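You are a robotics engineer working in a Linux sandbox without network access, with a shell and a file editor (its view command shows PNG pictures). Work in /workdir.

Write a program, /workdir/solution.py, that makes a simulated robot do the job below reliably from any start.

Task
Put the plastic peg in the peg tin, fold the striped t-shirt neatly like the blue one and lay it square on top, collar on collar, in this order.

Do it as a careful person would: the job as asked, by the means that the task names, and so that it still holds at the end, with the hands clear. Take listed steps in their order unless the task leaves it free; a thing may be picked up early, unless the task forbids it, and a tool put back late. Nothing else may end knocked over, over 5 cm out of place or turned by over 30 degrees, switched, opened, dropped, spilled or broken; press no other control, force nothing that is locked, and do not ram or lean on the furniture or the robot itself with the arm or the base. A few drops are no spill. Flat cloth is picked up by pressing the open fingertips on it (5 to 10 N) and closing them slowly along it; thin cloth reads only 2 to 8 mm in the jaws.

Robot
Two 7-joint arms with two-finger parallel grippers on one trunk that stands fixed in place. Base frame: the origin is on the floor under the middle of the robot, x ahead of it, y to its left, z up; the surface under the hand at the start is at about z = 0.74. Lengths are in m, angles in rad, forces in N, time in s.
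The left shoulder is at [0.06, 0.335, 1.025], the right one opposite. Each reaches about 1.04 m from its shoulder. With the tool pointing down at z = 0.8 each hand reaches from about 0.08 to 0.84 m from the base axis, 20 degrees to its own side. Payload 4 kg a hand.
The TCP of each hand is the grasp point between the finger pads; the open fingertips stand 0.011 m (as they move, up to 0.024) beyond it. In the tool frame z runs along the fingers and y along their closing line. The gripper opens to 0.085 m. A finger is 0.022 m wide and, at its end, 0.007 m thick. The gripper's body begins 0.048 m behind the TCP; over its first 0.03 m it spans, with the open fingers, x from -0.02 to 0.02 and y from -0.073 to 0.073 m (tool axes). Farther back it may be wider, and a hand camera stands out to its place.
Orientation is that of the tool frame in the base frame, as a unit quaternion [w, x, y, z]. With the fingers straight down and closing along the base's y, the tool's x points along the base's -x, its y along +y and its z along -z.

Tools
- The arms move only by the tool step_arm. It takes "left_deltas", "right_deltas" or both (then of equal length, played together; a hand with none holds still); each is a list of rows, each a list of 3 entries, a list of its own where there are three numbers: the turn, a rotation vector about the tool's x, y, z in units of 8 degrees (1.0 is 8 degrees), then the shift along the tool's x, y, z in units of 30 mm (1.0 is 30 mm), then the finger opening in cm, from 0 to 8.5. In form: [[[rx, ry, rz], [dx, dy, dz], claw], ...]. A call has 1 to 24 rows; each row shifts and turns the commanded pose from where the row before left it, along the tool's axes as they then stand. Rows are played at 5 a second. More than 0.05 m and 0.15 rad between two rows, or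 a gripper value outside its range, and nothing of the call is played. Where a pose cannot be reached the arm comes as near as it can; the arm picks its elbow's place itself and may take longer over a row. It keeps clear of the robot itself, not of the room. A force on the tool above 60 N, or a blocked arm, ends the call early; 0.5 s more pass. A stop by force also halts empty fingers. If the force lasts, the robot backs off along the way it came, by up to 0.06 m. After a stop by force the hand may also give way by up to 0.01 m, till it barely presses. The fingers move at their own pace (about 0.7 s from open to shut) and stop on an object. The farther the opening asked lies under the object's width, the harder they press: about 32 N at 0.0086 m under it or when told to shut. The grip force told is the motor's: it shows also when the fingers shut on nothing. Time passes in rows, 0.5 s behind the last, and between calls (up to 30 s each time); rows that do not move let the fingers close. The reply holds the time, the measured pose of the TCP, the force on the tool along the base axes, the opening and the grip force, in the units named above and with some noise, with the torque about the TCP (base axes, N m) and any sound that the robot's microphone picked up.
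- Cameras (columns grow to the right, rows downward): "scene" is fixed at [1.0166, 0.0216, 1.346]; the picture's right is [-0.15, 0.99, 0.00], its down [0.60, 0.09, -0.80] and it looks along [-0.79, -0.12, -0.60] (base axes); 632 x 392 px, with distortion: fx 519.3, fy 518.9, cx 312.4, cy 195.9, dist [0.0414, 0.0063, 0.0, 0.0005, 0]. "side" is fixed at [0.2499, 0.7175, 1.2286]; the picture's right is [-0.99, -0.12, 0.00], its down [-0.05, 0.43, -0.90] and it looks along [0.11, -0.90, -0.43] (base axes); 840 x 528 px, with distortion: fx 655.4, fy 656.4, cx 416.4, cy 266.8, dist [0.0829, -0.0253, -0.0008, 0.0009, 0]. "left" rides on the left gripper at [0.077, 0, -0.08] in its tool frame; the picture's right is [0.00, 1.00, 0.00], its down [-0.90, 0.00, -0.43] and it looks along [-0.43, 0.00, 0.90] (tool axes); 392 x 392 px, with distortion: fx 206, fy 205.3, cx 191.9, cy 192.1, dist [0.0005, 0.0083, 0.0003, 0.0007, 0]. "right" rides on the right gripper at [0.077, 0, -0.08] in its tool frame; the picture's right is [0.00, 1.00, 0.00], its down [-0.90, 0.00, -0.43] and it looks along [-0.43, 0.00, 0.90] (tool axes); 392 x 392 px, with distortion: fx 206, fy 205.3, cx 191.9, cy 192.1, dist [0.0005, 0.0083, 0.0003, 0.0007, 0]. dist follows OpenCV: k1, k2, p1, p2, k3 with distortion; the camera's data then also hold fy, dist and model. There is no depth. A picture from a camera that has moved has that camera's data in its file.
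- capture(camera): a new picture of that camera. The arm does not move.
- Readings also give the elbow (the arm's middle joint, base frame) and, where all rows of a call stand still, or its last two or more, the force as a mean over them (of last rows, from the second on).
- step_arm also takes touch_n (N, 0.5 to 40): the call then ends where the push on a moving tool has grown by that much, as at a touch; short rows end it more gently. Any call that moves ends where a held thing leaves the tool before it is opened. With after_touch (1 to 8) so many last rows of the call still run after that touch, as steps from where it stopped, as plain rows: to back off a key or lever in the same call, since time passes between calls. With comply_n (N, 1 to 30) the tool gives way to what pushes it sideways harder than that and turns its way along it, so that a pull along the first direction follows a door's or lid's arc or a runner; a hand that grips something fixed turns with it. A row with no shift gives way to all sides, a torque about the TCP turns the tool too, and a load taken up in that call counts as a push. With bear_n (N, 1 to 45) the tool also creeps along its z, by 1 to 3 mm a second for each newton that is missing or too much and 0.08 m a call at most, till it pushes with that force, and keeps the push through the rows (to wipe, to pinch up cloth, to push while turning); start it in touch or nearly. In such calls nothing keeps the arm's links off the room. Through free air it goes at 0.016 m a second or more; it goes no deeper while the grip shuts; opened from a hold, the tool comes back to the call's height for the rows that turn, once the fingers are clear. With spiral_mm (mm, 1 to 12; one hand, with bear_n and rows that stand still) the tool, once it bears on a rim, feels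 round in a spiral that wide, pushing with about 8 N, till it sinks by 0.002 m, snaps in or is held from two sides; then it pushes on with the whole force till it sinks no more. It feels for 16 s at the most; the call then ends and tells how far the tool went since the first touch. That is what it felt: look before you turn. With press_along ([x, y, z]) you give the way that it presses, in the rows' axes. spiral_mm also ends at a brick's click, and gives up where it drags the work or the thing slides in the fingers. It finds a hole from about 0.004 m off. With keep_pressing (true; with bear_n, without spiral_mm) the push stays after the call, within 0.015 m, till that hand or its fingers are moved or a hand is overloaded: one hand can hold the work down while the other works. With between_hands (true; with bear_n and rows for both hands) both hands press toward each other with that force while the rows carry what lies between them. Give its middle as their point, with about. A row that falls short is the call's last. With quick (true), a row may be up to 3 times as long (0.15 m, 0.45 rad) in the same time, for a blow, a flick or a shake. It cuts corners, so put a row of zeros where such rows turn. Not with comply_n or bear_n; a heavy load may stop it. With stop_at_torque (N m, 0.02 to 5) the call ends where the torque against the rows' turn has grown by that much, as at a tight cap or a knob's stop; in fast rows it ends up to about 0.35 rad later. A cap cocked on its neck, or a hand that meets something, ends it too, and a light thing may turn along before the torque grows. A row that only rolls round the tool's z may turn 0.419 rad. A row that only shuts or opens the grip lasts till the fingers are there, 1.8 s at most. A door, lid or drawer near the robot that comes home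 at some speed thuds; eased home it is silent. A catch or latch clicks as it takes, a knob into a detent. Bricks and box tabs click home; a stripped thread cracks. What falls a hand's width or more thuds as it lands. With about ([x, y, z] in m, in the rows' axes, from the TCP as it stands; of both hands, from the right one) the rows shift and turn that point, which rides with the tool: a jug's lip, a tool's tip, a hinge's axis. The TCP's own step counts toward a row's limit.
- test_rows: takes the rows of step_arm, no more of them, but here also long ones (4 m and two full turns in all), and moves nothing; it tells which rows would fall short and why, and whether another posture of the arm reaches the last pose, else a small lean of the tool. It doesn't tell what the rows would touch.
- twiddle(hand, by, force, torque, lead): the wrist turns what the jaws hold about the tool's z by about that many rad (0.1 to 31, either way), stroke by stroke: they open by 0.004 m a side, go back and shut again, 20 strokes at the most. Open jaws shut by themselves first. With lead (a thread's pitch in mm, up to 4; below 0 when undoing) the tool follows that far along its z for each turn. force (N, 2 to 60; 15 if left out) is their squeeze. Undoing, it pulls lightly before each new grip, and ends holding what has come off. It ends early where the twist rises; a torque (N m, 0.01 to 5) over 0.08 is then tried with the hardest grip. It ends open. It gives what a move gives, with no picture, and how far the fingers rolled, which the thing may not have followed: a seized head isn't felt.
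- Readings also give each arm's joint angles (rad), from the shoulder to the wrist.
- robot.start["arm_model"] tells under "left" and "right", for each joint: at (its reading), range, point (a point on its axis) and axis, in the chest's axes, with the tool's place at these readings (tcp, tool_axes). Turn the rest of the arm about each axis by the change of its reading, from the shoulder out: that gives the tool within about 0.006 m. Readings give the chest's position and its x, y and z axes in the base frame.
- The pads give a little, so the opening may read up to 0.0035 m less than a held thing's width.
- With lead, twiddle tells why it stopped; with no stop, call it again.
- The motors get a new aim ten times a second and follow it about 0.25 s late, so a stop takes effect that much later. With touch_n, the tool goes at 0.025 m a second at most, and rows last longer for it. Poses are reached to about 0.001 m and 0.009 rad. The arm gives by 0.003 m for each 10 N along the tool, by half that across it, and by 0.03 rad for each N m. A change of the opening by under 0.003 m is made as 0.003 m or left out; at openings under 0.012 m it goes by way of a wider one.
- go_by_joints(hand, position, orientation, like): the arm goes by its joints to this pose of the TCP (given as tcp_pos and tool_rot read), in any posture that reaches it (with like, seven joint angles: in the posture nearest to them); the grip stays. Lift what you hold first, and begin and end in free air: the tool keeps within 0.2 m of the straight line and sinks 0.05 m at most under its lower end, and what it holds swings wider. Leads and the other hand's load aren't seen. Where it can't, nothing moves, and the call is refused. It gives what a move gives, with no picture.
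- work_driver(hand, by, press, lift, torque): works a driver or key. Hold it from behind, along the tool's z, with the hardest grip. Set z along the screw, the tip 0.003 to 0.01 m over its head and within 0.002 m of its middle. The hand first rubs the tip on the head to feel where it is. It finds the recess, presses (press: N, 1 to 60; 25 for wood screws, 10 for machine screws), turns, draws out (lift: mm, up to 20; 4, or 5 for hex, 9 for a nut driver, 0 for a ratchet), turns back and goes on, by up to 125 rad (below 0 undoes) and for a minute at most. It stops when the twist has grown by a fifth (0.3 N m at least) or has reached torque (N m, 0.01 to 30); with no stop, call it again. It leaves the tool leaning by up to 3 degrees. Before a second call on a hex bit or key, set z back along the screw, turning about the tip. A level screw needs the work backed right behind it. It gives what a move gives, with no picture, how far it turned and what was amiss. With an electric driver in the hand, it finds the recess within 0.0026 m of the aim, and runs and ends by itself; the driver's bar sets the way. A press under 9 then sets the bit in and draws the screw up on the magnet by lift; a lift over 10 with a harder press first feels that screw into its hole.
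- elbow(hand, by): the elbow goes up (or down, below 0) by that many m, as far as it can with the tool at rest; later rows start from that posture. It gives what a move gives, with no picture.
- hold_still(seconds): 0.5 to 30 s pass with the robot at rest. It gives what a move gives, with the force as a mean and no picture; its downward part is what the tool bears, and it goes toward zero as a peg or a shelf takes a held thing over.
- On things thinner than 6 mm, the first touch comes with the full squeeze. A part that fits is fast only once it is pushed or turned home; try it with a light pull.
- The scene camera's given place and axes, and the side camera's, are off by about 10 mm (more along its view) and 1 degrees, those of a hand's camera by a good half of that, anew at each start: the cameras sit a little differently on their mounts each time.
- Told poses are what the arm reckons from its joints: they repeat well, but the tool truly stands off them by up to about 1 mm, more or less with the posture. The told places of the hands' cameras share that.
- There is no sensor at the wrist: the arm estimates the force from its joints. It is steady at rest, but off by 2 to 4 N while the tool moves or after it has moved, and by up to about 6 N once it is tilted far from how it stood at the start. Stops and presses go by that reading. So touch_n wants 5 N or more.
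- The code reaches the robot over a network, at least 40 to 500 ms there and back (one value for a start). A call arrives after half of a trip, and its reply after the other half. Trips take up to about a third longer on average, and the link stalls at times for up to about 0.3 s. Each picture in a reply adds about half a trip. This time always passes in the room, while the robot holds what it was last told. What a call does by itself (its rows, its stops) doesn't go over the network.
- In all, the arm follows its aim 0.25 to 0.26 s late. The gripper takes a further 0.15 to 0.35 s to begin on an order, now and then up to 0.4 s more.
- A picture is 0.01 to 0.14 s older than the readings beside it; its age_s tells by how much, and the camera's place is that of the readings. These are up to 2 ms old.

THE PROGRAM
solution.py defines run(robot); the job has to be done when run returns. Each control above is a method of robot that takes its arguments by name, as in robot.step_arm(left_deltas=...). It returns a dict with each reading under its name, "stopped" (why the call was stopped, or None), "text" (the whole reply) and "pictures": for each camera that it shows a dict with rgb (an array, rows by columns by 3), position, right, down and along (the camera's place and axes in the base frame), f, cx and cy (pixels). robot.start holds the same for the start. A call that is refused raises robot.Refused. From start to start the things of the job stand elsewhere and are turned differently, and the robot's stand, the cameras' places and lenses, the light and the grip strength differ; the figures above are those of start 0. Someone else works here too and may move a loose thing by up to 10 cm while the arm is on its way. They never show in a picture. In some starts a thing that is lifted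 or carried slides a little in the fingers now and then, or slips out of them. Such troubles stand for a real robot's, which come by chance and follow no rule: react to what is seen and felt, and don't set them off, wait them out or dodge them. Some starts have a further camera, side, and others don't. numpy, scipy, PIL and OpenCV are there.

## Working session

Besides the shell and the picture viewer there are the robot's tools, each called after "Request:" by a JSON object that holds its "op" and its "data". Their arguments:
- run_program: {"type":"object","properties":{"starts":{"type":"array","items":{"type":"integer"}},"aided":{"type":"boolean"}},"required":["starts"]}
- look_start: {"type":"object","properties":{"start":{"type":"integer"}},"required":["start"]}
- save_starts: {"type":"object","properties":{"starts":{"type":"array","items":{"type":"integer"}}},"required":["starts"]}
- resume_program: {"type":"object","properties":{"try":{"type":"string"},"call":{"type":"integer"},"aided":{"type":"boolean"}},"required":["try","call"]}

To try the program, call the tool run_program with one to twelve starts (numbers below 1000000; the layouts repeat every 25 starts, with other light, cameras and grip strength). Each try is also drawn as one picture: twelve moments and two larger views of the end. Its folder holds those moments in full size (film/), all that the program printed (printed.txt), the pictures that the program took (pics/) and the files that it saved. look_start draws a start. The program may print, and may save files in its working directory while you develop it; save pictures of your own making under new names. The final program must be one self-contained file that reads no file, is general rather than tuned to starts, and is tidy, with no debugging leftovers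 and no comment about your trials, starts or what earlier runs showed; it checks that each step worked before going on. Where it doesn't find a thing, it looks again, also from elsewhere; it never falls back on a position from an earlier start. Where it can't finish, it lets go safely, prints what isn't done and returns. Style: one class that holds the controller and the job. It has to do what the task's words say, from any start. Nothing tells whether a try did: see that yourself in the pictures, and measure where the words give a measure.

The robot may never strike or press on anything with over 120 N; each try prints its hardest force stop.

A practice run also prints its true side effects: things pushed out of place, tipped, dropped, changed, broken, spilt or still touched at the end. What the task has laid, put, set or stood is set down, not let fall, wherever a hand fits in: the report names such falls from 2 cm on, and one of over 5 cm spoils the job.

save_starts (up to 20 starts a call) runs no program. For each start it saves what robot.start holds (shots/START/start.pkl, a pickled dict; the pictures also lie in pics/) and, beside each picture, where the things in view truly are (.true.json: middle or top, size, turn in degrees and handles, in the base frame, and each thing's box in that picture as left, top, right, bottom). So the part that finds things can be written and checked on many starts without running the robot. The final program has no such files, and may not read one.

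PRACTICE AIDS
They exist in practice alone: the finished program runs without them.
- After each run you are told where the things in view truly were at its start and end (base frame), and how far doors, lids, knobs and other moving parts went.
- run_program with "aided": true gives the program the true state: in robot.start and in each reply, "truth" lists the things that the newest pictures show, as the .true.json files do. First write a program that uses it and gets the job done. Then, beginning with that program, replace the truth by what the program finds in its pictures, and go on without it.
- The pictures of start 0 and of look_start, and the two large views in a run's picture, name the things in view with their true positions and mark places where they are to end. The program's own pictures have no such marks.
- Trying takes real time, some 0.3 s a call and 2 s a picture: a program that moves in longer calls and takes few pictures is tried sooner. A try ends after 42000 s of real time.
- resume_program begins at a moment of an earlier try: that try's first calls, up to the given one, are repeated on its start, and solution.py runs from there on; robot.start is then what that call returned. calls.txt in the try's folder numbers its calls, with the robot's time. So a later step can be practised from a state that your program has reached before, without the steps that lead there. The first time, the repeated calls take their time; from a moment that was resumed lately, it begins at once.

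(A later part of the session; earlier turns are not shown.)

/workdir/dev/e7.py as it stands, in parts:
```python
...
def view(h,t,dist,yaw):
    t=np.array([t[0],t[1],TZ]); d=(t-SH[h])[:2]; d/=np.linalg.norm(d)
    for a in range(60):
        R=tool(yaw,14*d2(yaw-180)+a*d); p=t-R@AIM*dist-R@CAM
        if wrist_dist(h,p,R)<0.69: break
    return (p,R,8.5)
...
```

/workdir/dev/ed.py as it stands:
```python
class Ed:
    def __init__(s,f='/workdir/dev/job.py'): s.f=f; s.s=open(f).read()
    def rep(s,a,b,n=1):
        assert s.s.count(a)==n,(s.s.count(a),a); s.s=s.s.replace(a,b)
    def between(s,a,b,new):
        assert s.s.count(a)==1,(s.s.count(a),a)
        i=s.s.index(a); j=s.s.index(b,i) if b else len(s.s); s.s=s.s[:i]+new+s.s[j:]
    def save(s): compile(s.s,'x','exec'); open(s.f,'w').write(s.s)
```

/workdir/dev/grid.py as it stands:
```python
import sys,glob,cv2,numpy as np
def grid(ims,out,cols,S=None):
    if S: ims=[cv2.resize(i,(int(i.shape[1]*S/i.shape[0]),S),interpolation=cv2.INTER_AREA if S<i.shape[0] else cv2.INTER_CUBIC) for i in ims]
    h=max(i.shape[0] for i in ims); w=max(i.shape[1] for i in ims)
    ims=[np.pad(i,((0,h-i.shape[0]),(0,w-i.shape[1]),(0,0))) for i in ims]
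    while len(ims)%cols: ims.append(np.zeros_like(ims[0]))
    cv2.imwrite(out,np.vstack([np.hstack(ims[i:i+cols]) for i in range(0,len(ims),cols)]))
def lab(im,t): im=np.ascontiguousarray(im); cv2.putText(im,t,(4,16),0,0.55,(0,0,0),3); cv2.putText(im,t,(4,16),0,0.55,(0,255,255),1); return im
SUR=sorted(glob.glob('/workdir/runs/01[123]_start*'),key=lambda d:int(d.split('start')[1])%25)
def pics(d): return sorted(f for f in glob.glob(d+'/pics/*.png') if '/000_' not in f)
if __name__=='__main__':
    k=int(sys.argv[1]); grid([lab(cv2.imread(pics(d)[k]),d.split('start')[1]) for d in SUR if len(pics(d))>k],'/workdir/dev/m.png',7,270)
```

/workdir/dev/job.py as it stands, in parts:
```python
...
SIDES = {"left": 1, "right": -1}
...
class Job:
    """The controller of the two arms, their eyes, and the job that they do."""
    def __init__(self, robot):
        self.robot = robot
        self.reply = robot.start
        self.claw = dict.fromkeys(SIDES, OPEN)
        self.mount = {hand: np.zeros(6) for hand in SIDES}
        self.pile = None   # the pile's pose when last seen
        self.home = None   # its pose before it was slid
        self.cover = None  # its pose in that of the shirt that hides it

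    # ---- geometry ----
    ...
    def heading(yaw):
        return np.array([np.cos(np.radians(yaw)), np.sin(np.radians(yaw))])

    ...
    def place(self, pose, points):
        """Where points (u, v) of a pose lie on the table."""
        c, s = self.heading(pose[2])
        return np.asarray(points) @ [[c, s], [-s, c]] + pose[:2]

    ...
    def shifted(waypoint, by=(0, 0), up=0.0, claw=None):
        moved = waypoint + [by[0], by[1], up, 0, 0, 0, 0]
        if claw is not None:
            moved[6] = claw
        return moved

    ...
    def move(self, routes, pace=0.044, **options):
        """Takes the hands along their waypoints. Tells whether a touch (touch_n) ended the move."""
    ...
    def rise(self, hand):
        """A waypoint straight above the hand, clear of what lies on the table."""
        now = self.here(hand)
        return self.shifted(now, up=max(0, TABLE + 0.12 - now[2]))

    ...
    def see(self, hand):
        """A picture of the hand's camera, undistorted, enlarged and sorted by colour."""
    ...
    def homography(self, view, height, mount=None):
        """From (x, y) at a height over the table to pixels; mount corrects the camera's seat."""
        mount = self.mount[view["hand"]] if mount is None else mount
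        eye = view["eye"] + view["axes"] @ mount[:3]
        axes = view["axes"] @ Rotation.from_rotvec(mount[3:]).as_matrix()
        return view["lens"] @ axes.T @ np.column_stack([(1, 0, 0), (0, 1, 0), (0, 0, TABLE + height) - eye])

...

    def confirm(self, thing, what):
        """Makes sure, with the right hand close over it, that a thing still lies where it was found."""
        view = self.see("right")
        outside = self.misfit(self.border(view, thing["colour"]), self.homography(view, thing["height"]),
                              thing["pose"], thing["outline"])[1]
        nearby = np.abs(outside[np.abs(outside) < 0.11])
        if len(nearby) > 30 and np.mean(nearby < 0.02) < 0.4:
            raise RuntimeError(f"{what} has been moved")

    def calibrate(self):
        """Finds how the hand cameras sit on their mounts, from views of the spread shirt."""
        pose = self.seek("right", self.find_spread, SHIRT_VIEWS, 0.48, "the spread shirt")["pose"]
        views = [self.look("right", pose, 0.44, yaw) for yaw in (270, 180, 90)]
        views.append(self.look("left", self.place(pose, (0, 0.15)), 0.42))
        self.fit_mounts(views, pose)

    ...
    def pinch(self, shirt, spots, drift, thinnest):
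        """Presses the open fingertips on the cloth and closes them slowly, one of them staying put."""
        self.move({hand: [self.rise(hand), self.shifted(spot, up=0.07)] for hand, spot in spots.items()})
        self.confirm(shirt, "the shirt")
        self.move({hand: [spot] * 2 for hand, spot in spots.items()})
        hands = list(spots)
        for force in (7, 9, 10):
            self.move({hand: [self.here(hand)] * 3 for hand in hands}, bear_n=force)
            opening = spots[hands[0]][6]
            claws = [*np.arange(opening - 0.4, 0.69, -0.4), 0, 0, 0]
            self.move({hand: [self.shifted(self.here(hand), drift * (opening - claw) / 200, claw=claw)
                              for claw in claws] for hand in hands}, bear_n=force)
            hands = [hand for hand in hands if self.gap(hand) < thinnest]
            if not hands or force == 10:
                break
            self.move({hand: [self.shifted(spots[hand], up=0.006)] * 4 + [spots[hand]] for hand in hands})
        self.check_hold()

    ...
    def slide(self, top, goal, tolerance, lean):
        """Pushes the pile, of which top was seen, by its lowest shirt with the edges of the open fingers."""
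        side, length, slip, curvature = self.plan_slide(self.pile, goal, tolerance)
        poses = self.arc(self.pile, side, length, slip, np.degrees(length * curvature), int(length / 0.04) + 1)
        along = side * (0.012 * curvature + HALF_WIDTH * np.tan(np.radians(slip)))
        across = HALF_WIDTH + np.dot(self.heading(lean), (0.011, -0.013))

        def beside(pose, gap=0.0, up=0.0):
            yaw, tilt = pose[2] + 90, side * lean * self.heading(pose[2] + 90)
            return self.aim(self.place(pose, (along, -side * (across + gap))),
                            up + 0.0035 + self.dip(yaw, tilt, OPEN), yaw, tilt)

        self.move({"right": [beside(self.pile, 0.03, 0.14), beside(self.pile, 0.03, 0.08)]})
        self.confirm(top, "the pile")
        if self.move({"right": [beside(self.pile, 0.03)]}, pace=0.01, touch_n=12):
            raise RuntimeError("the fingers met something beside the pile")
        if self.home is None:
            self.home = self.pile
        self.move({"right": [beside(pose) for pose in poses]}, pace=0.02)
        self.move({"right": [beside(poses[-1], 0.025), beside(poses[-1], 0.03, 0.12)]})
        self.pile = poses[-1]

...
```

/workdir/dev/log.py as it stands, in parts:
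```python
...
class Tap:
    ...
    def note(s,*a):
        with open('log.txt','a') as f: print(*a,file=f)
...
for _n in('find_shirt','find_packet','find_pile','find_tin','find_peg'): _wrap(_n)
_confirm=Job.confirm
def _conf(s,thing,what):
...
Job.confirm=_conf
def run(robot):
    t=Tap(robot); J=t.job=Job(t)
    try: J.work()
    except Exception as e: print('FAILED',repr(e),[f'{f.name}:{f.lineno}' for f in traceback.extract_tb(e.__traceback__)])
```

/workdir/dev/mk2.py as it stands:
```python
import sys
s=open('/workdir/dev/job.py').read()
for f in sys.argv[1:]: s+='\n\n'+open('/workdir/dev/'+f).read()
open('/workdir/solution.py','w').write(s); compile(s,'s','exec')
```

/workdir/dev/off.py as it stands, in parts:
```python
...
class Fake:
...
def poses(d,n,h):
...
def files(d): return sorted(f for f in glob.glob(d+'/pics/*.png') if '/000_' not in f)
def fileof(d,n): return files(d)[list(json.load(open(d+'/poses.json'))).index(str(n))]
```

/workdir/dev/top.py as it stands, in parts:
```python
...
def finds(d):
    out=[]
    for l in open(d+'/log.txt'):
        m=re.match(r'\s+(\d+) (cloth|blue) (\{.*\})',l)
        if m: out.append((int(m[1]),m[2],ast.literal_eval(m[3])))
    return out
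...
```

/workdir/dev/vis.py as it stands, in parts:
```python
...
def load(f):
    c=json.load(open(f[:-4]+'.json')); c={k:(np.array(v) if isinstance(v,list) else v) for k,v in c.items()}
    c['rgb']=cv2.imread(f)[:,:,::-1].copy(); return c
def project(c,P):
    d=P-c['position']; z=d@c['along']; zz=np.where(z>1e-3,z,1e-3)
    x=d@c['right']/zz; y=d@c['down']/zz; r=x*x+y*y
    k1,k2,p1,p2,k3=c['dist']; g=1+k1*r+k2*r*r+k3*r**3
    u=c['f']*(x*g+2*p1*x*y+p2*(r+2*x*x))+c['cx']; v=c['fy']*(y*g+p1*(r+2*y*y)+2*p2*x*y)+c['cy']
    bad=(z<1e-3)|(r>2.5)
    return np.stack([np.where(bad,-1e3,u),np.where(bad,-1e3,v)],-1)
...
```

View /workdir/dev/m.png

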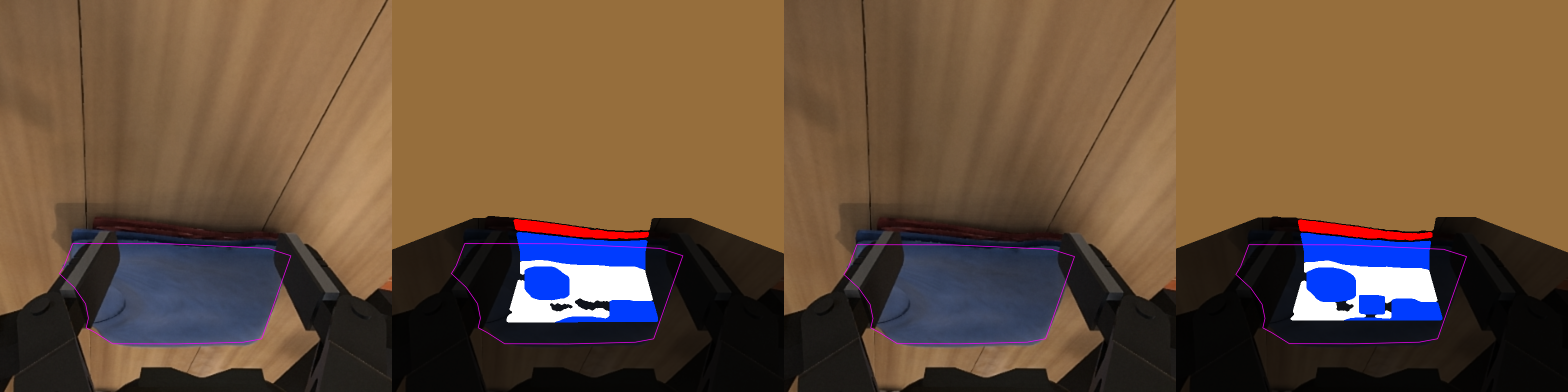

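```bash
cd /workdir/dev; python3 - <<'E'
from ed import Ed
e=Ed()
e.between('    def confirm(self','    def calibrate','''    def bare_area(self, view, thing):
        """How many square cm of bare table show well inside the outline at which a thing was found."""
        outline = thing["outline"].astype(np.float32)
        inner = [point for point in (np.argwhere(np.ones((61, 61))) / 100 - 0.3).tolist()
                 if cv2.pointPolygonTest(outline, point, True) > 0.015]
        pixels = cv2.perspectiveTransform(self.place(thing["pose"], inner)[None],
                                          self.homography(view, thing["height"]))
        return np.count_nonzero(cv2.remap(view["masks"]["wood"], pixels.astype(np.float32), None, cv2.INTER_NEAREST))

    def confirm(self, hands, thing, what):
        """Makes sure from close by that a thing is still there; one that was found again in place is trusted."""
        if np.linalg.norm(thing["pose"][:2] - self.doubted) > 0.01:
            if sum(self.bare_area(self.see(hand), thing) for hand in hands) > 15:
                self.doubted = thing["pose"][:2]
                raise RuntimeError(f"{what} seems to have been moved")

''')
e.rep('self.confirm(shirt, "the shirt")','self.confirm(SIDES, shirt, "the shirt")')
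e.rep('self.confirm(top, "the pile")','self.confirm(["right"], top, "the pile")')
e.rep('''        self.pile = None   # the pile's pose when last seen
        self.home = None   # its pose before it was slid
        self.cover = None  # its pose in that of the shirt that hides it
''','''        self.doubted = np.zeros(2)  # where a thing last seemed to be missing
        self.pile = None            # the pile's pose as last known
        self.home = None            # its pose before it was slid
        self.cover = None           # its pose in that of the shirt that hides it
''')
e.save()
e=Ed('log.py')
e.between('_confirm=Job.confirm','def run(robot)','''_bare=Job.bare_area
def _b(s,v,t):
    r=_bare(s,v,t); s.robot.note('    confirm',r); return r
Job.bare_area=_b
'''); e.save()
E
cat > t3.py <<'E'
from top import *
import glob
rng=np.random.default_rng(0)
for d in sorted(glob.glob('../runs/022*')):
    L=open(d+'/log.txt').read().splitlines(); PP=json.load(open(d+'/poses.json')); print(d[-7:],end=' ')
    for i,l in enumerate(L):
        m=re.match(r'\s+(\d+) (cloth|blue) (\{.*\})',l)
        if m: last=(int(m[1]),m[2],ast.literal_eval(m[3])); globals()[m[2]]=last
        if 'confirm' in l:
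            n=int(L[i-1].split()[0])+1; k,c,r=(blue if 'fetch' in L[i-1] else cloth)
            J=job.Job(Fake()); J.mount={a:np.array(b) for a,b in PP[str(n)]['mount'].items()}
            pk='return' in L[i-1]
            t=(J.find_pile if c=='blue' else J.find_packet if pk else J.find_shirt)(see(J,fileof(d,k)),np.array(r['pose'][:2]),.1)
            v=see(J,fileof(d,n),PP[str(n)]['right_finger_gap'])
            hits=np.mean([J.bare_area(v,dict(t,pose=t['pose']+np.r_[.05*J.heading(a),0]))>15 for a in range(0,360,30)])
            print(f"{c[0]}{J.bare_area(v,t)}({hits:.1f})",end=' ')
    print()
E
python3 t3.py; python3 -c "
from PIL import Image
im=Image.open('../runs/022_start29/film.png'); print(im.size)"; ls ../runs/022_start29/film
```

```text
start26 c0(0.6) c0(0.6) b0(0.1) c0(0.4) c0(0.5) 
start29 c0(0.5) c0(0.6) b0(0.1) b0(0.0) b0(0.1) c0(0.7) c0(0.6) 
start30 c0(0.6) c0(0.4) b0(0.1) c0(0.5) c0(0.7) 
start32 c0(0.5) c0(0.6) b0(0.2) b0(0.2) b0(0.2) b0(0.2) 
start33 c0(0.5) c0(0.6) b0(0.0) b0(0.0) b0(0.2) c0(0.7) c0(0.5) 
start34 c0(0.5) c0(0.5) b0(0.0) b0(0.1) b0(0.0) b0(0.1) 
(1280, 1000)
00_0s.png
01_24s.png
02_45s.png
03_63s.png
04_84s.png
05_96s.png
06_107s.png
07_119s.png
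08_146s.png
09_174s.png
10_182s.png
11_214s.png
```

View /workdir/runs/022_start29/film.png

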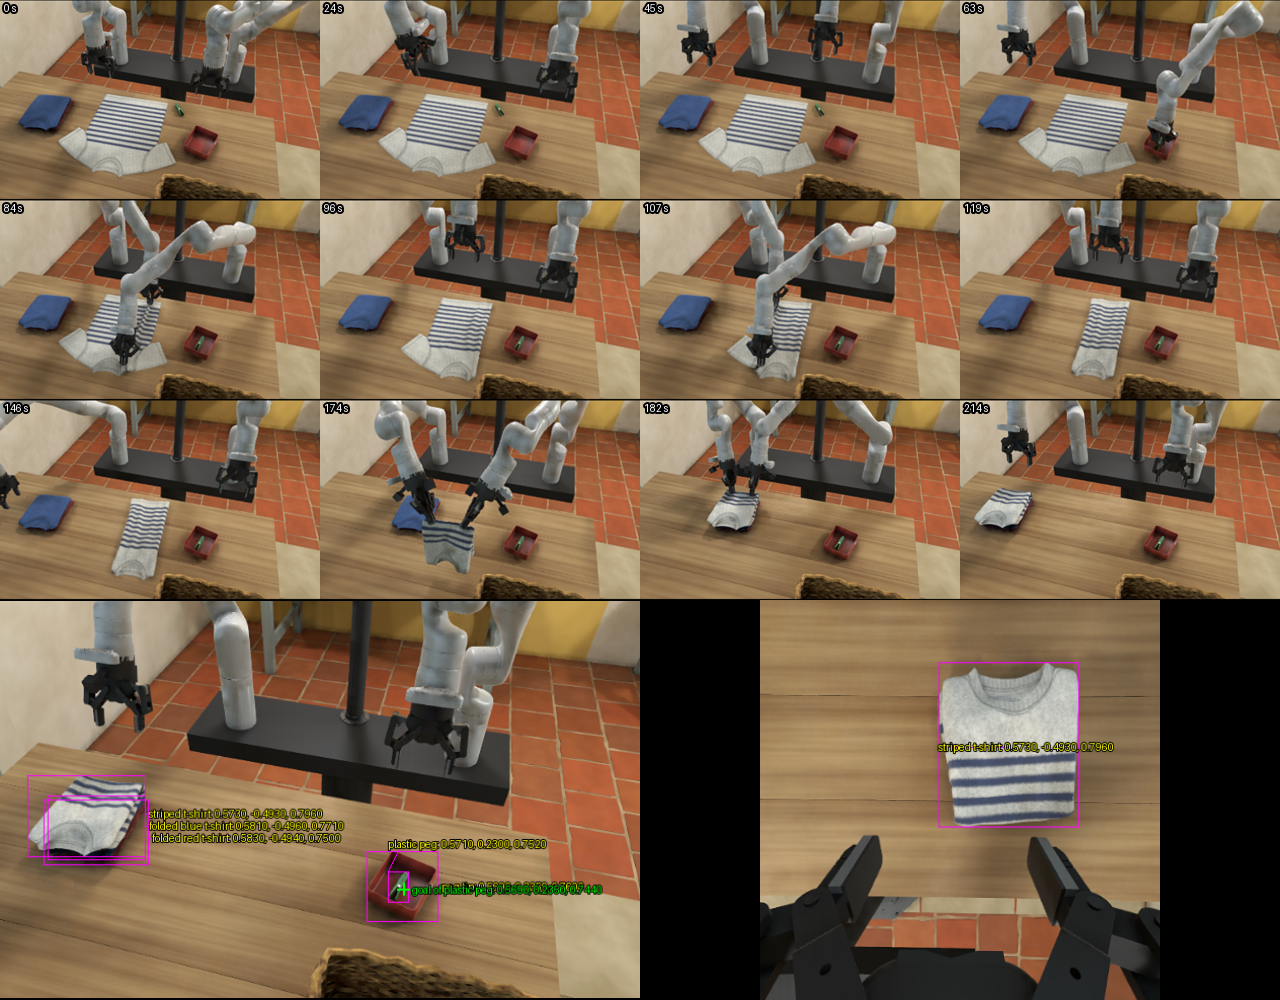

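```bash
cd /workdir/dev; grep -E "stow_peg|green|red " ../runs/022_start30/log.txt | head -32 | sed -E 's/ r:.*//; s/, .sizes.: \[\]//; s/, .ragged.*//' | cut -c1-170; python3 - <<'E'
from ed import Ed
e=Ed()
e.rep('''        self.move({"right": [beside(self.pile, 0.03, 0.14), beside(self.pile, 0.03, 0.08)]})
        self.confirm(["right"], top, "the pile")
''','''        self.move({"right": [beside(self.pile, -0.11, 0.135)] * 2})
        self.confirm(["right"], top, "the pile")
        self.move({"right": [beside(self.pile, 0.03, 0.125), beside(self.pile, 0.03, 0.075)]})
''')
e.rep("CROSS_PINCH = (0.004, 0.047)","CROSS_PINCH = (0.004, 0.044)")
e.save()
E
```

```text
15 [47.3] stow_peg/seek/look l:[0.43, 0.159, 1.021] [180, 14, 0] F[1.0, -1.0, 0.1] gap85.2 g0.1
    16 red {'pose': [0.476, 0.141, 14.574], 'seen': 1.0
17 [49.7] stow_peg/seek/look l:[0.427, 0.141, 1.02] [180, 14, 0] F[1.4, 0.6, 1.6] gap85.2 g0.2
    18 green {'pose': [0.31, 0.151, 45.325], 'seen': 0.939
19 [52.9] stow_peg/pick_peg l:[0.31, 0.151, 0.829] [225, 0, 0] F[-1.0, -0.5, 0.6] gap85.2 g0.1 
    20 green {'pose': [0.315, 0.153, 46.479], 'seen': 1.0
21 [55.6] stow_peg/pick_peg l:[0.315, 0.153, 0.791] [227, 0, 0] F[0.6, -0.9, 1.4] gap42.3 g0.1 
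22 [58.6] stow_peg/pick_peg l:[0.315, 0.154, 0.743] [227, 0, 0] F[0.2, 0.2, 2.1] gap42.3 g0.1 
23 [60.6] stow_peg/pick_peg/set_claw l:[0.315, 0.154, 0.744] [227, 0, 0] F[0.2, 0.2, 2.1] gap10.5 g0.1 
24 [62.6] stow_peg/pick_peg/set_claw l:[0.315, 0.154, 0.744] [227, 0, 0] F[0.2, 0.3, 2.1] gap42.3 g0.1 
25 [65.5] stow_peg/seek/look l:[0.426, 0.141, 1.021] [180, 14, 0] F[-0.8, 0.3, 1.6] gap84.9 g0.0
    26 red {'pose': [0.475, 0.14, 14.299], 'seen': 1.0
27 [68.0] stow_peg/seek/look l:[0.426, 0.14, 1.021] [180, 14, 0] F[0.2, -1.1, 1.6] gap84.9 g0.0
    28 green {'pose': [0.316, 0.241, 44.579], 'seen': 1.0
29 [71.3] stow_peg/pick_peg l:[0.316, 0.241, 0.829] [225, 0, 0] F[0.0, -0.6, 1.3] gap84.9 g0.0 
    30 green {'pose': [0.32, 0.24, 44.395], 'seen': 1.0
31 [74.2] stow_peg/pick_peg l:[0.32, 0.241, 0.791] [224, 0, 0] F[-0.1, -0.1, -0.2] gap41.7 g0.1 
32 [77.1] stow_peg/pick_peg l:[0.32, 0.241, 0.744] [225, 0, 0] F[-0.2, 0.3, 1.5] gap41.7 g0.1 
33 [79.2] stow_peg/pick_peg/set_claw l:[0.32, 0.241, 0.744] [225, 0, 0] F[-0.3, 0.2, 1.4] gap14.4 g16.2 
34 [82.5] stow_peg/set_peg_down l:[0.475, 0.141, 0.829] [194, 0, 0] F[0.8, 0.3, 0.9] gap14.4 g15.9 
    35 red {'pose': [0.477, 0.14, 13.806], 'seen': 0.63
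36 [87.6] stow_peg/set_peg_down l:[0.475, 0.14, 0.75] [194, 0, 0] F[-0.1, -0.8, 1.6] gap14.4 g16.6 
37 [90.4] stow_peg/set_peg_down/set_claw l:[0.476, 0.14, 0.75] [194, 0, 0] F[-0.5, 0.0, 1.1] gap31.5 g0.0 
38 [92.8] stow_peg/seek/look l:[0.424, 0.14, 1.02] [180, 14, 0] F[1.6, -0.4, 0.3] gap85.2 g0.0
    39 red {'pose': [0.475, 0.14, 14.187], 'seen': 1.0
40 [95.2] stow_peg/seek/look l:[0.427, 0.141, 1.02] [180, 14, 0] F[-0.8, -0.7, 0.9] gap85.2 g0.2
    41 green {'pose': [0.456, 0.136, 9.881], 'seen': 0.697
42 [97.6] stow_peg/seek/look l:[0.406, 0.136, 1.021] [180, 14, 0] F[0.3, -0.5, 0.6] gap85.2 g0.1
    43 green {'pose': [0.456, 0.133, 18.951], 'seen': 0.697
109 [245.5] stow_peg/seek/look l:[0.43, 0.16, 1.021] [180, 14, 0] F[1.7, -0.1, 0.4] gap84.9 g0.1
    110 red {'pose': [0.476, 0.14, 14.469], 'seen': 1.0
111 [247.8] stow_peg/seek/look l:[0.427, 0.14, 1.021] [180, 14, 0] F[1.3, -0.3, 1.2] gap84.9 g0.1
```

```bash
cd /workdir/dev; python3 - <<'E'
from ed import Ed
e=Ed()
e.rep('''        self.move({hand: [self.rise(hand), self.shifted(spot, up=0.07)] for hand, spot in spots.items()})
''','''        self.move({hand: [self.rise(hand), self.shifted(spot, up=0.07), self.shifted(spot, up=0.035)]
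                   for hand, spot in spots.items()})
''')
e.save()
E
cat > prof.py <<'E'
# profile crops of the laid packet from the fixed cameras (last picture after the release) and the close right view
import sys
from top import *
from vis import project
ims=[]
for d in sys.argv[1:]:
    pile=[f for f in finds(d) if f[1]=='blue'][-1][2]['pose']
    for cam in('scene','side'):
        fs=[f for f in files(d) if cam in f]
        if not fs: continue
        c=load(fs[-1]); p=np.array(project(c,np.array([[pile[0],pile[1],.79]]))).ravel()[:2]; w=c['f']*.17/np.linalg.norm(np.array(c['position'])-[pile[0],pile[1],.79])
        M=np.array([[200/w,0,200-p[0]*200/w],[0,200/w,150-p[1]*200/w]])
        ims.append(lab(cv2.warpAffine(c['rgb'][:,:,::-1].copy(),M,(400,280),flags=cv2.INTER_CUBIC),d[-3:]+cam))
grid(ims,'m.png',4)
E
grep -n "def project" -A8 vis.py; python3 prof.py ../runs/022_start{26,29,30,33}
```

```text
5:def project(c,P):
6-    d=P-c['position']; z=d@c['along']; zz=np.where(z>1e-3,z,1e-3)
7-    x=d@c['right']/zz; y=d@c['down']/zz; r=x*x+y*y
8-    k1,k2,p1,p2,k3=c['dist']; g=1+k1*r+k2*r*r+k3*r**3
9-    u=c['f']*(x*g+2*p1*x*y+p2*(r+2*x*x))+c['cx']; v=c['fy']*(y*g+p1*(r+2*y*y)+2*p2*x*y)+c['cy']
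10-    bad=(z<1e-3)|(r>2.5)
11-    return np.stack([np.where(bad,-1e3,u),np.where(bad,-1e3,v)],-1)
12-def ortho(c,x0=0.15,x1=0.95,y0=-0.8,y1=0.3,z=0.742,res=0.001,grid=0.05):
13-    xs=np.arange(x1,x0,-res); ys=np.arange(y1,y0,-res)
```

View /workdir/dev/m.png

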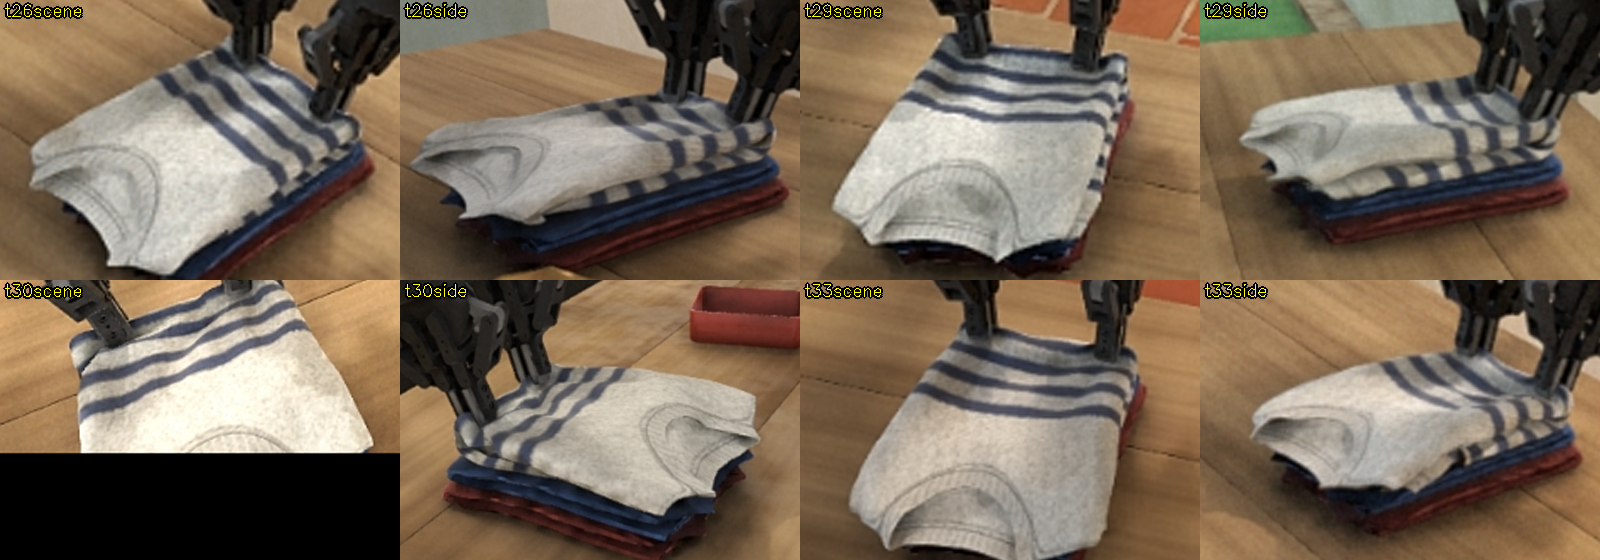

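```bash
cd /workdir/dev; cp job.py job_023.py; python3 mk2.py log.py
```

```text
(no output)
```

Request:
{"op": "run_program", "data": {"starts": [107,109,110,112,115,117,118,121,123,124,105,108], "aided": true}}

```text
start 107: the program ran to its end; ended at 196 s after 109 calls; force stops 0; side effects: none; picture: runs/023_start107/film.png
truly, at the start (base frame, m): plastic peg middle [0.336, 0.26, 0.748], turned -121.0 degrees; peg tin top [0.522, 0.252, 0.744], turned -102.0 degrees; striped t-shirt middle [0.543, -0.115, 0.742], its own corners (two of the hem, then the upper outer ends) [[0.303, 0.039, 0.742], [0.32, -0.293, 0.742], [0.671, -0.361, 0.743], [0.645, 0.143, 0.743]], the middle of its top edge [0.746, -0.104, 0.742], 100% lying open; peg tin middle [0.522, 0.252, 0.76], turned -102.0 degrees
truly, at the end (base frame, m): plastic peg middle [0.523, 0.249, 0.752], turned 169.0 degrees; peg tin top [0.522, 0.252, 0.744], turned -102.0 degrees; striped t-shirt middle [0.51, -0.491, 0.796], its own corners (two of the hem, then the upper outer ends) [[0.609, -0.426, 0.791], [0.618, -0.518, 0.791], [0.547, -0.43, 0.802], [0.542, -0.462, 0.806]], the middle of its top edge [0.62, -0.485, 0.783], 27% lying open; folded blue t-shirt middle [0.516, -0.491, 0.771], turned -81.0 degrees; folded red t-shirt middle [0.515, -0.487, 0.75], turned -81.0 degrees; peg tin middle [0.522, 0.252, 0.76], turned -102.0 degrees
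The shirt is within 0.6 cm of the pile's size, 0.8 cm of its edges and 2 degrees of square; 0.5 cm stick out.
The job is done.

start 109: the program ran to its end; ended at 190 s after 109 calls; force stops 0; side effects: none; picture: runs/023_start109/film.png
truly, at the start (base frame, m): plastic peg middle [0.357, 0.154, 0.748], turned 25.0 degrees; peg tin top [0.535, 0.153, 0.744], turned -79.0 degrees; striped t-shirt middle [0.543, -0.215, 0.742], its own corners (two of the hem, then the upper outer ends) [[0.303, -0.061, 0.742], [0.32, -0.393, 0.742], [0.671, -0.461, 0.743], [0.645, 0.043, 0.743]], the middle of its top edge [0.746, -0.204, 0.742], 100% lying open; peg tin middle [0.535, 0.153, 0.76], turned -79.0 degrees; folded blue t-shirt middle [0.517, -0.63, 0.771], turned -75.0 degrees; folded red t-shirt middle [0.516, -0.622, 0.75], turned -77.0 degrees
truly, at the end (base frame, m): plastic peg middle [0.536, 0.151, 0.752], turned 11.0 degrees; peg tin top [0.535, 0.153, 0.744], turned -79.0 degrees; striped t-shirt middle [0.513, -0.62, 0.798], its own corners (two of the hem, then the upper outer ends) [[0.605, -0.572, 0.783], [0.634, -0.65, 0.788], [0.527, -0.573, 0.807], [0.511, -0.571, 0.819]], the middle of its top edge [0.623, -0.604, 0.783], 25% lying open; peg tin middle [0.535, 0.153, 0.76], turned -79.0 degrees; folded blue t-shirt middle [0.523, -0.626, 0.771], turned -77.0 degrees; folded red t-shirt middle [0.522, -0.621, 0.75], turned -77.0 degrees
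The shirt is within 1.8 cm of the pile's size, 1.1 cm of its edges and 1 degrees of square; 0.9 cm stick out.
The job is done.

start 110: the program ran to its end; ended at 193 s after 105 calls; force stops 0; side effects: none; picture: runs/023_start110/film.png
truly, at the start (base frame, m): plastic peg middle [0.373, 0.129, 0.748], turned 32.0 degrees; peg tin top [0.584, 0.172, 0.744], turned -112.0 degrees; striped t-shirt middle [0.576, -0.229, 0.742], its own corners (two of the hem, then the upper outer ends) [[0.335, -0.076, 0.742], [0.355, -0.409, 0.742], [0.705, -0.474, 0.743], [0.676, 0.03, 0.743]], the middle of its top edge [0.779, -0.217, 0.742], 100% lying open; peg tin middle [0.584, 0.172, 0.76], turned -112.0 degrees
truly, at the end (base frame, m): plastic peg middle [0.584, 0.17, 0.752], turned -21.0 degrees; peg tin top [0.584, 0.172, 0.744], turned -112.0 degrees; striped t-shirt middle [0.496, -0.645, 0.798], its own corners (two of the hem, then the upper outer ends) [[0.607, -0.652, 0.785], [0.572, -0.726, 0.786], [0.547, -0.632, 0.808], [0.557, -0.608, 0.819]], the middle of its top edge [0.588, -0.698, 0.783], 27% lying open; peg tin middle [0.584, 0.172, 0.76], turned -112.0 degrees; folded blue t-shirt middle [0.5, -0.654, 0.771], turned -115.0 degrees; folded red t-shirt middle [0.497, -0.649, 0.75], turned -117.0 degrees
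The shirt is within 0.7 cm of the pile's size, 0.6 cm of its edges and 1 degrees of square; 0.8 cm stick out.
The job is done.

start 112: the program ran to its end; ended at 194 s after 109 calls; force stops 0; side effects: none; picture: runs/023_start112/film.png
truly, at the start (base frame, m): plastic peg middle [0.434, 0.123, 0.748], turned 91.0 degrees; peg tin top [0.554, 0.166, 0.744], turned -87.0 degrees; striped t-shirt middle [0.528, -0.185, 0.742], its own corners (two of the hem, then the upper outer ends) [[0.287, -0.032, 0.742], [0.307, -0.365, 0.742], [0.658, -0.43, 0.743], [0.628, 0.074, 0.743]], the middle of its top edge [0.731, -0.173, 0.742], 100% lying open; peg tin middle [0.554, 0.166, 0.76], turned -87.0 degrees; folded blue t-shirt middle [0.555, -0.592, 0.771], turned -105.0 degrees; folded red t-shirt middle [0.554, -0.589, 0.75], turned -107.0 degrees; washing basket middle [0.87, 0.26, 0.81], turned -90.0 degrees
truly, at the end (base frame, m): plastic peg middle [0.554, 0.168, 0.752], turned -177.0 degrees; peg tin top [0.554, 0.166, 0.744], turned -87.0 degrees; striped t-shirt middle [0.542, -0.58, 0.796], its own corners (two of the hem, then the upper outer ends) [[0.654, -0.545, 0.791], [0.631, -0.677, 0.79], [0.581, -0.542, 0.801], [0.591, -0.533, 0.814]], the middle of its top edge [0.645, -0.627, 0.785], 28% lying open; folded blue t-shirt middle [0.549, -0.587, 0.771], turned -105.0 degrees; peg tin middle [0.554, 0.166, 0.76], turned -87.0 degrees; folded red t-shirt middle [0.547, -0.591, 0.75], turned -105.0 degrees
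The shirt is within 1.3 cm of the pile's size, 1.1 cm of its edges and 1 degrees of square; 0.6 cm stick out.
The job is done.

start 115: the program ran to its end; ended at 202 s after 107 calls; force stops 0; side effects: none; picture: runs/023_start115/film.png
truly, at the start (base frame, m): plastic peg middle [0.404, 0.031, 0.748], turned 3.0 degrees; peg tin top [0.574, 0.173, 0.744], turned -91.0 degrees; striped t-shirt middle [0.593, -0.215, 0.742], its own corners (two of the hem, then the upper outer ends) [[0.353, -0.061, 0.742], [0.371, -0.393, 0.742], [0.721, -0.461, 0.743], [0.695, 0.043, 0.743]], the middle of its top edge [0.796, -0.204, 0.742], 100% lying open; peg tin middle [0.574, 0.173, 0.76], turned -91.0 degrees; folded blue t-shirt middle [0.615, -0.65, 0.771], turned -90.0 degrees; folded red t-shirt middle [0.614, -0.647, 0.75], turned -92.0 degrees
truly, at the end (base frame, m): plastic peg middle [0.575, 0.171, 0.752], turned -1.0 degrees; peg tin top [0.574, 0.173, 0.744], turned -91.0 degrees; striped t-shirt middle [0.596, -0.64, 0.795], its own corners (two of the hem, then the upper outer ends) [[0.702, -0.575, 0.792], [0.695, -0.699, 0.788], [0.639, -0.605, 0.804], [0.635, -0.592, 0.802]], the middle of its top edge [0.707, -0.637, 0.783], 28% lying open; peg tin middle [0.574, 0.173, 0.76], turned -91.0 degrees; folded blue t-shirt middle [0.608, -0.648, 0.771], turned -91.0 degrees; folded red t-shirt middle [0.607, -0.65, 0.75], turned -92.0 degrees
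The shirt is within 2.1 cm of the pile's size, 1.5 cm of its edges and 1 degrees of square; 0.6 cm stick out.
The job is done.

start 117: the program ran to its end; ended at 187 s after 105 calls; force stops 0; side effects: none; picture: runs/023_start117/film.png
truly, at the start (base frame, m): plastic peg middle [0.555, 0.066, 0.748], turned 8.0 degrees; peg tin top [0.636, 0.207, 0.744], turned -91.0 degrees; striped t-shirt middle [0.643, -0.165, 0.742], its own corners (two of the hem, then the upper outer ends) [[0.403, -0.011, 0.742], [0.42, -0.343, 0.742], [0.771, -0.411, 0.743], [0.745, 0.093, 0.743]], the middle of its top edge [0.846, -0.154, 0.742], 100% lying open; peg tin middle [0.636, 0.207, 0.76], turned -91.0 degrees; folded blue t-shirt middle [0.582, -0.603, 0.771], turned -118.0 degrees; folded red t-shirt middle [0.58, -0.595, 0.75], turned -121.0 degrees
truly, at the end (base frame, m): plastic peg middle [0.633, 0.206, 0.752], turned -1.0 degrees; peg tin top [0.636, 0.207, 0.744], turned -91.0 degrees; striped t-shirt middle [0.572, -0.589, 0.798], its own corners (two of the hem, then the upper outer ends) [[0.686, -0.565, 0.789], [0.655, -0.668, 0.786], [0.628, -0.584, 0.808], [0.642, -0.552, 0.817]], the middle of its top edge [0.666, -0.645, 0.783], 28% lying open; peg tin middle [0.636, 0.207, 0.76], turned -91.0 degrees; folded blue t-shirt middle [0.579, -0.598, 0.771], turned -112.0 degrees; folded red t-shirt middle [0.581, -0.596, 0.75], turned -119.0 degrees
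The shirt is within 1.9 cm of the pile's size, 1.0 cm of its edges and 0 degrees of square; 0.4 cm stick out.
The job is done.

start 118: the program ran to its end; ended at 198 s after 105 calls; force stops 0; side effects: none; picture: runs/023_start118/film.png
truly, at the start (base frame, m): plastic peg middle [0.453, 0.0, 0.748], turned 22.0 degrees; peg tin top [0.535, 0.165, 0.744], turned -119.0 degrees; striped t-shirt middle [0.543, -0.215, 0.742], its own corners (two of the hem, then the upper outer ends) [[0.303, -0.061, 0.742], [0.32, -0.393, 0.742], [0.671, -0.461, 0.743], [0.645, 0.043, 0.743]], the middle of its top edge [0.746, -0.204, 0.742], 100% lying open; peg tin middle [0.535, 0.165, 0.76], turned -119.0 degrees
truly, at the end (base frame, m): plastic peg middle [0.539, 0.16, 0.752], turned -29.0 degrees; peg tin top [0.535, 0.165, 0.744], turned -119.0 degrees; striped t-shirt middle [0.538, -0.638, 0.796], its own corners (two of the hem, then the upper outer ends) [[0.635, -0.577, 0.785], [0.649, -0.674, 0.786], [0.562, -0.585, 0.803], [0.563, -0.569, 0.807]], the middle of its top edge [0.65, -0.638, 0.783], 27% lying open; peg tin middle [0.535, 0.165, 0.76], turned -119.0 degrees; folded blue t-shirt middle [0.546, -0.637, 0.771], turned -80.0 degrees; folded red t-shirt middle [0.546, -0.632, 0.75], turned -80.0 degrees
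The shirt is within 0.8 cm of the pile's size, 1.2 cm of its edges and 2 degrees of square; 0.6 cm stick out.
The job is done.

start 121: the program ran to its end; ended at 212 s after 105 calls; force stops 0; side effects: none; picture: runs/023_start121/film.png
truly, at the start (base frame, m): plastic peg middle [0.366, 0.093, 0.748], turned -20.0 degrees; peg tin top [0.522, 0.202, 0.744], turned -109.0 degrees; striped t-shirt middle [0.593, -0.165, 0.742], its own corners (two of the hem, then the upper outer ends) [[0.353, -0.011, 0.742], [0.37, -0.343, 0.742], [0.721, -0.411, 0.743], [0.695, 0.093, 0.743]], the middle of its top edge [0.796, -0.154, 0.742], 100% lying open; peg tin middle [0.522, 0.202, 0.76], turned -109.0 degrees; folded blue t-shirt middle [0.543, -0.539, 0.771], turned -80.0 degrees; folded red t-shirt middle [0.543, -0.529, 0.75], turned -83.0 degrees
truly, at the end (base frame, m): plastic peg middle [0.526, 0.201, 0.752], turned -18.0 degrees; peg tin top [0.522, 0.202, 0.744], turned -109.0 degrees; striped t-shirt middle [0.531, -0.533, 0.796], its own corners (two of the hem, then the upper outer ends) [[0.627, -0.477, 0.788], [0.645, -0.562, 0.789], [0.565, -0.508, 0.801], [0.559, -0.476, 0.812]], the middle of its top edge [0.643, -0.535, 0.784], 27% lying open; folded blue t-shirt middle [0.541, -0.534, 0.771], turned -82.0 degrees; folded red t-shirt middle [0.541, -0.53, 0.75], turned -83.0 degrees; peg tin middle [0.522, 0.202, 0.76], turned -109.0 degrees
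The shirt is within 0.9 cm of the pile's size, 1.0 cm of its edges and 2 degrees of square; 0.3 cm stick out.
The job is done.

start 123: the program ran to its end; ended at 199 s after 106 calls; force stops 0; side effects: none; picture: runs/023_start123/film.png
truly, at the start (base frame, m): plastic peg middle [0.448, 0.115, 0.748], turned 126.0 degrees; peg tin top [0.654, 0.218, 0.744], turned -83.0 degrees; striped t-shirt middle [0.643, -0.115, 0.742], its own corners (two of the hem, then the upper outer ends) [[0.403, 0.039, 0.742], [0.42, -0.293, 0.742], [0.771, -0.361, 0.743], [0.745, 0.143, 0.743]], the middle of its top edge [0.846, -0.104, 0.742], 100% lying open; peg tin middle [0.654, 0.218, 0.76], turned -83.0 degrees; folded blue t-shirt middle [0.545, -0.517, 0.771], turned -85.0 degrees; folded red t-shirt middle [0.545, -0.511, 0.75], turned -87.0 degrees
truly, at the end (base frame, m): plastic peg middle [0.635, 0.213, 0.752], turned -173.0 degrees; peg tin top [0.654, 0.218, 0.744], turned -83.0 degrees; striped t-shirt middle [0.536, -0.509, 0.797], its own corners (two of the hem, then the upper outer ends) [[0.638, -0.415, 0.792], [0.642, -0.557, 0.789], [0.583, -0.478, 0.809], [0.604, -0.467, 0.808]], the middle of its top edge [0.642, -0.525, 0.783], 29% lying open; folded blue t-shirt middle [0.542, -0.516, 0.771], turned -87.0 degrees; folded red t-shirt middle [0.543, -0.515, 0.75], turned -88.0 degrees; peg tin middle [0.654, 0.218, 0.76], turned -83.0 degrees
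The shirt is within 3.0 cm of the pile's size, 2.0 cm of its edges and 1 degrees of square; 1.2 cm stick out.
Trouble: the shirt does not lie neatly.
Not done: folding the shirt and laying it neatly on the pile.

start 124: the program ran to its end; ended at 179 s after 105 calls; force stops 0; side effects: none; picture: runs/023_start124/film.png
truly, at the start (base frame, m): plastic peg middle [0.458, 0.184, 0.748], turned -48.0 degrees; peg tin top [0.596, 0.189, 0.744], turned -98.0 degrees; striped t-shirt middle [0.593, -0.165, 0.742], its own corners (two of the hem, then the upper outer ends) [[0.353, -0.011, 0.742], [0.371, -0.343, 0.742], [0.721, -0.411, 0.743], [0.695, 0.093, 0.743]], the middle of its top edge [0.796, -0.154, 0.742], 100% lying open; peg tin middle [0.596, 0.189, 0.76], turned -98.0 degrees; folded blue t-shirt middle [0.592, -0.569, 0.771], turned -87.0 degrees; folded red t-shirt middle [0.592, -0.565, 0.75], turned -90.0 degrees
truly, at the end (base frame, m): plastic peg middle [0.595, 0.188, 0.752], turned -8.0 degrees; peg tin top [0.596, 0.189, 0.744], turned -98.0 degrees; striped t-shirt middle [0.576, -0.561, 0.796], its own corners (two of the hem, then the upper outer ends) [[0.683, -0.501, 0.787], [0.679, -0.586, 0.793], [0.615, -0.52, 0.802], [0.61, -0.497, 0.81]], the middle of its top edge [0.688, -0.577, 0.788], 28% lying open; folded blue t-shirt middle [0.586, -0.569, 0.771], turned -89.0 degrees; peg tin middle [0.596, 0.189, 0.76], turned -98.0 degrees; folded red t-shirt middle [0.587, -0.568, 0.75], turned -89.0 degrees
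The shirt is within 1.4 cm of the pile's size, 0.9 cm of its edges and 0 degrees of square; 0.4 cm stick out.
The job is done.

start 105: the program ran to its end; ended at 148 s after 71 calls; force stops 0; side effects: none; picture: runs/023_start105/film.png
truly, at the start (base frame, m): plastic peg middle [0.316, 0.157, 0.748], turned 45.0 degrees; peg tin top [0.476, 0.141, 0.744], turned -76.0 degrees; striped t-shirt middle [0.468, -0.21, 0.742], its own corners (two of the hem, then the upper outer ends) [[0.228, -0.056, 0.742], [0.246, -0.388, 0.742], [0.596, -0.455, 0.743], [0.569, 0.048, 0.743]], the middle of its top edge [0.671, -0.199, 0.742], 100% lying open; peg tin middle [0.476, 0.141, 0.76], turned -76.0 degrees; washing basket middle [0.82, 0.21, 0.81], turned -90.0 degrees; folded blue t-shirt middle [0.503, -0.653, 0.771], turned -80.0 degrees; folded red t-shirt middle [0.503, -0.644, 0.75], turned -83.0 degrees
truly, at the end (base frame, m): plastic peg middle [0.48, 0.141, 0.752], turned 14.0 degrees; peg tin top [0.476, 0.141, 0.744], turned -76.0 degrees; striped t-shirt middle [0.458, -0.036, 0.748], its own corners (two of the hem, then the upper outer ends) [[0.226, 0.012, 0.742], [0.233, -0.106, 0.742], [0.554, 0.008, 0.748], [0.537, 0.013, 0.765]], the middle of its top edge [0.658, -0.033, 0.742], 51% lying open; folded blue t-shirt middle [0.503, -0.653, 0.771], turned -80.0 degrees; folded red t-shirt middle [0.503, -0.644, 0.75], turned -83.0 degrees; peg tin middle [0.476, 0.141, 0.76], turned -76.0 degrees; washing basket middle [0.82, 0.21, 0.81], turned -90.0 degrees; olive soap middle [0.825, -0.75, 0.77], turned -75.0 degrees
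Trouble: the right arm fell short.
Trouble: the right arm fell short.
Not done: folding the shirt and laying it neatly on the pile.

start 108: the program ran to its end; ended at 205 s after 105 calls; force stops 0; side effects: none; picture: runs/023_start108/film.png
truly, at the start (base frame, m): plastic peg middle [0.423, 0.097, 0.748], turned 16.0 degrees; peg tin top [0.567, 0.167, 0.744], turned -96.0 degrees; striped t-shirt middle [0.593, -0.165, 0.742], its own corners (two of the hem, then the upper outer ends) [[0.353, -0.011, 0.742], [0.37, -0.343, 0.742], [0.721, -0.411, 0.743], [0.695, 0.093, 0.743]], the middle of its top edge [0.796, -0.154, 0.742], 100% lying open; peg tin middle [0.567, 0.167, 0.76], turned -96.0 degrees
truly, at the end (base frame, m): plastic peg middle [0.567, 0.165, 0.752], turned -7.0 degrees; peg tin top [0.567, 0.167, 0.744], turned -96.0 degrees; striped t-shirt middle [0.564, -0.623, 0.798], its own corners (two of the hem, then the upper outer ends) [[0.67, -0.621, 0.784], [0.65, -0.692, 0.787], [0.614, -0.598, 0.81], [0.606, -0.572, 0.817]], the middle of its top edge [0.664, -0.663, 0.783], 26% lying open; peg tin middle [0.567, 0.167, 0.76], turned -96.0 degrees; folded blue t-shirt middle [0.574, -0.625, 0.771], turned -104.0 degrees; folded red t-shirt middle [0.572, -0.629, 0.75], turned -105.0 degrees
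The shirt is within 0.3 cm of the pile's size, 0.9 cm of its edges and 2 degrees of square; 0.8 cm stick out.
The job is done.
```

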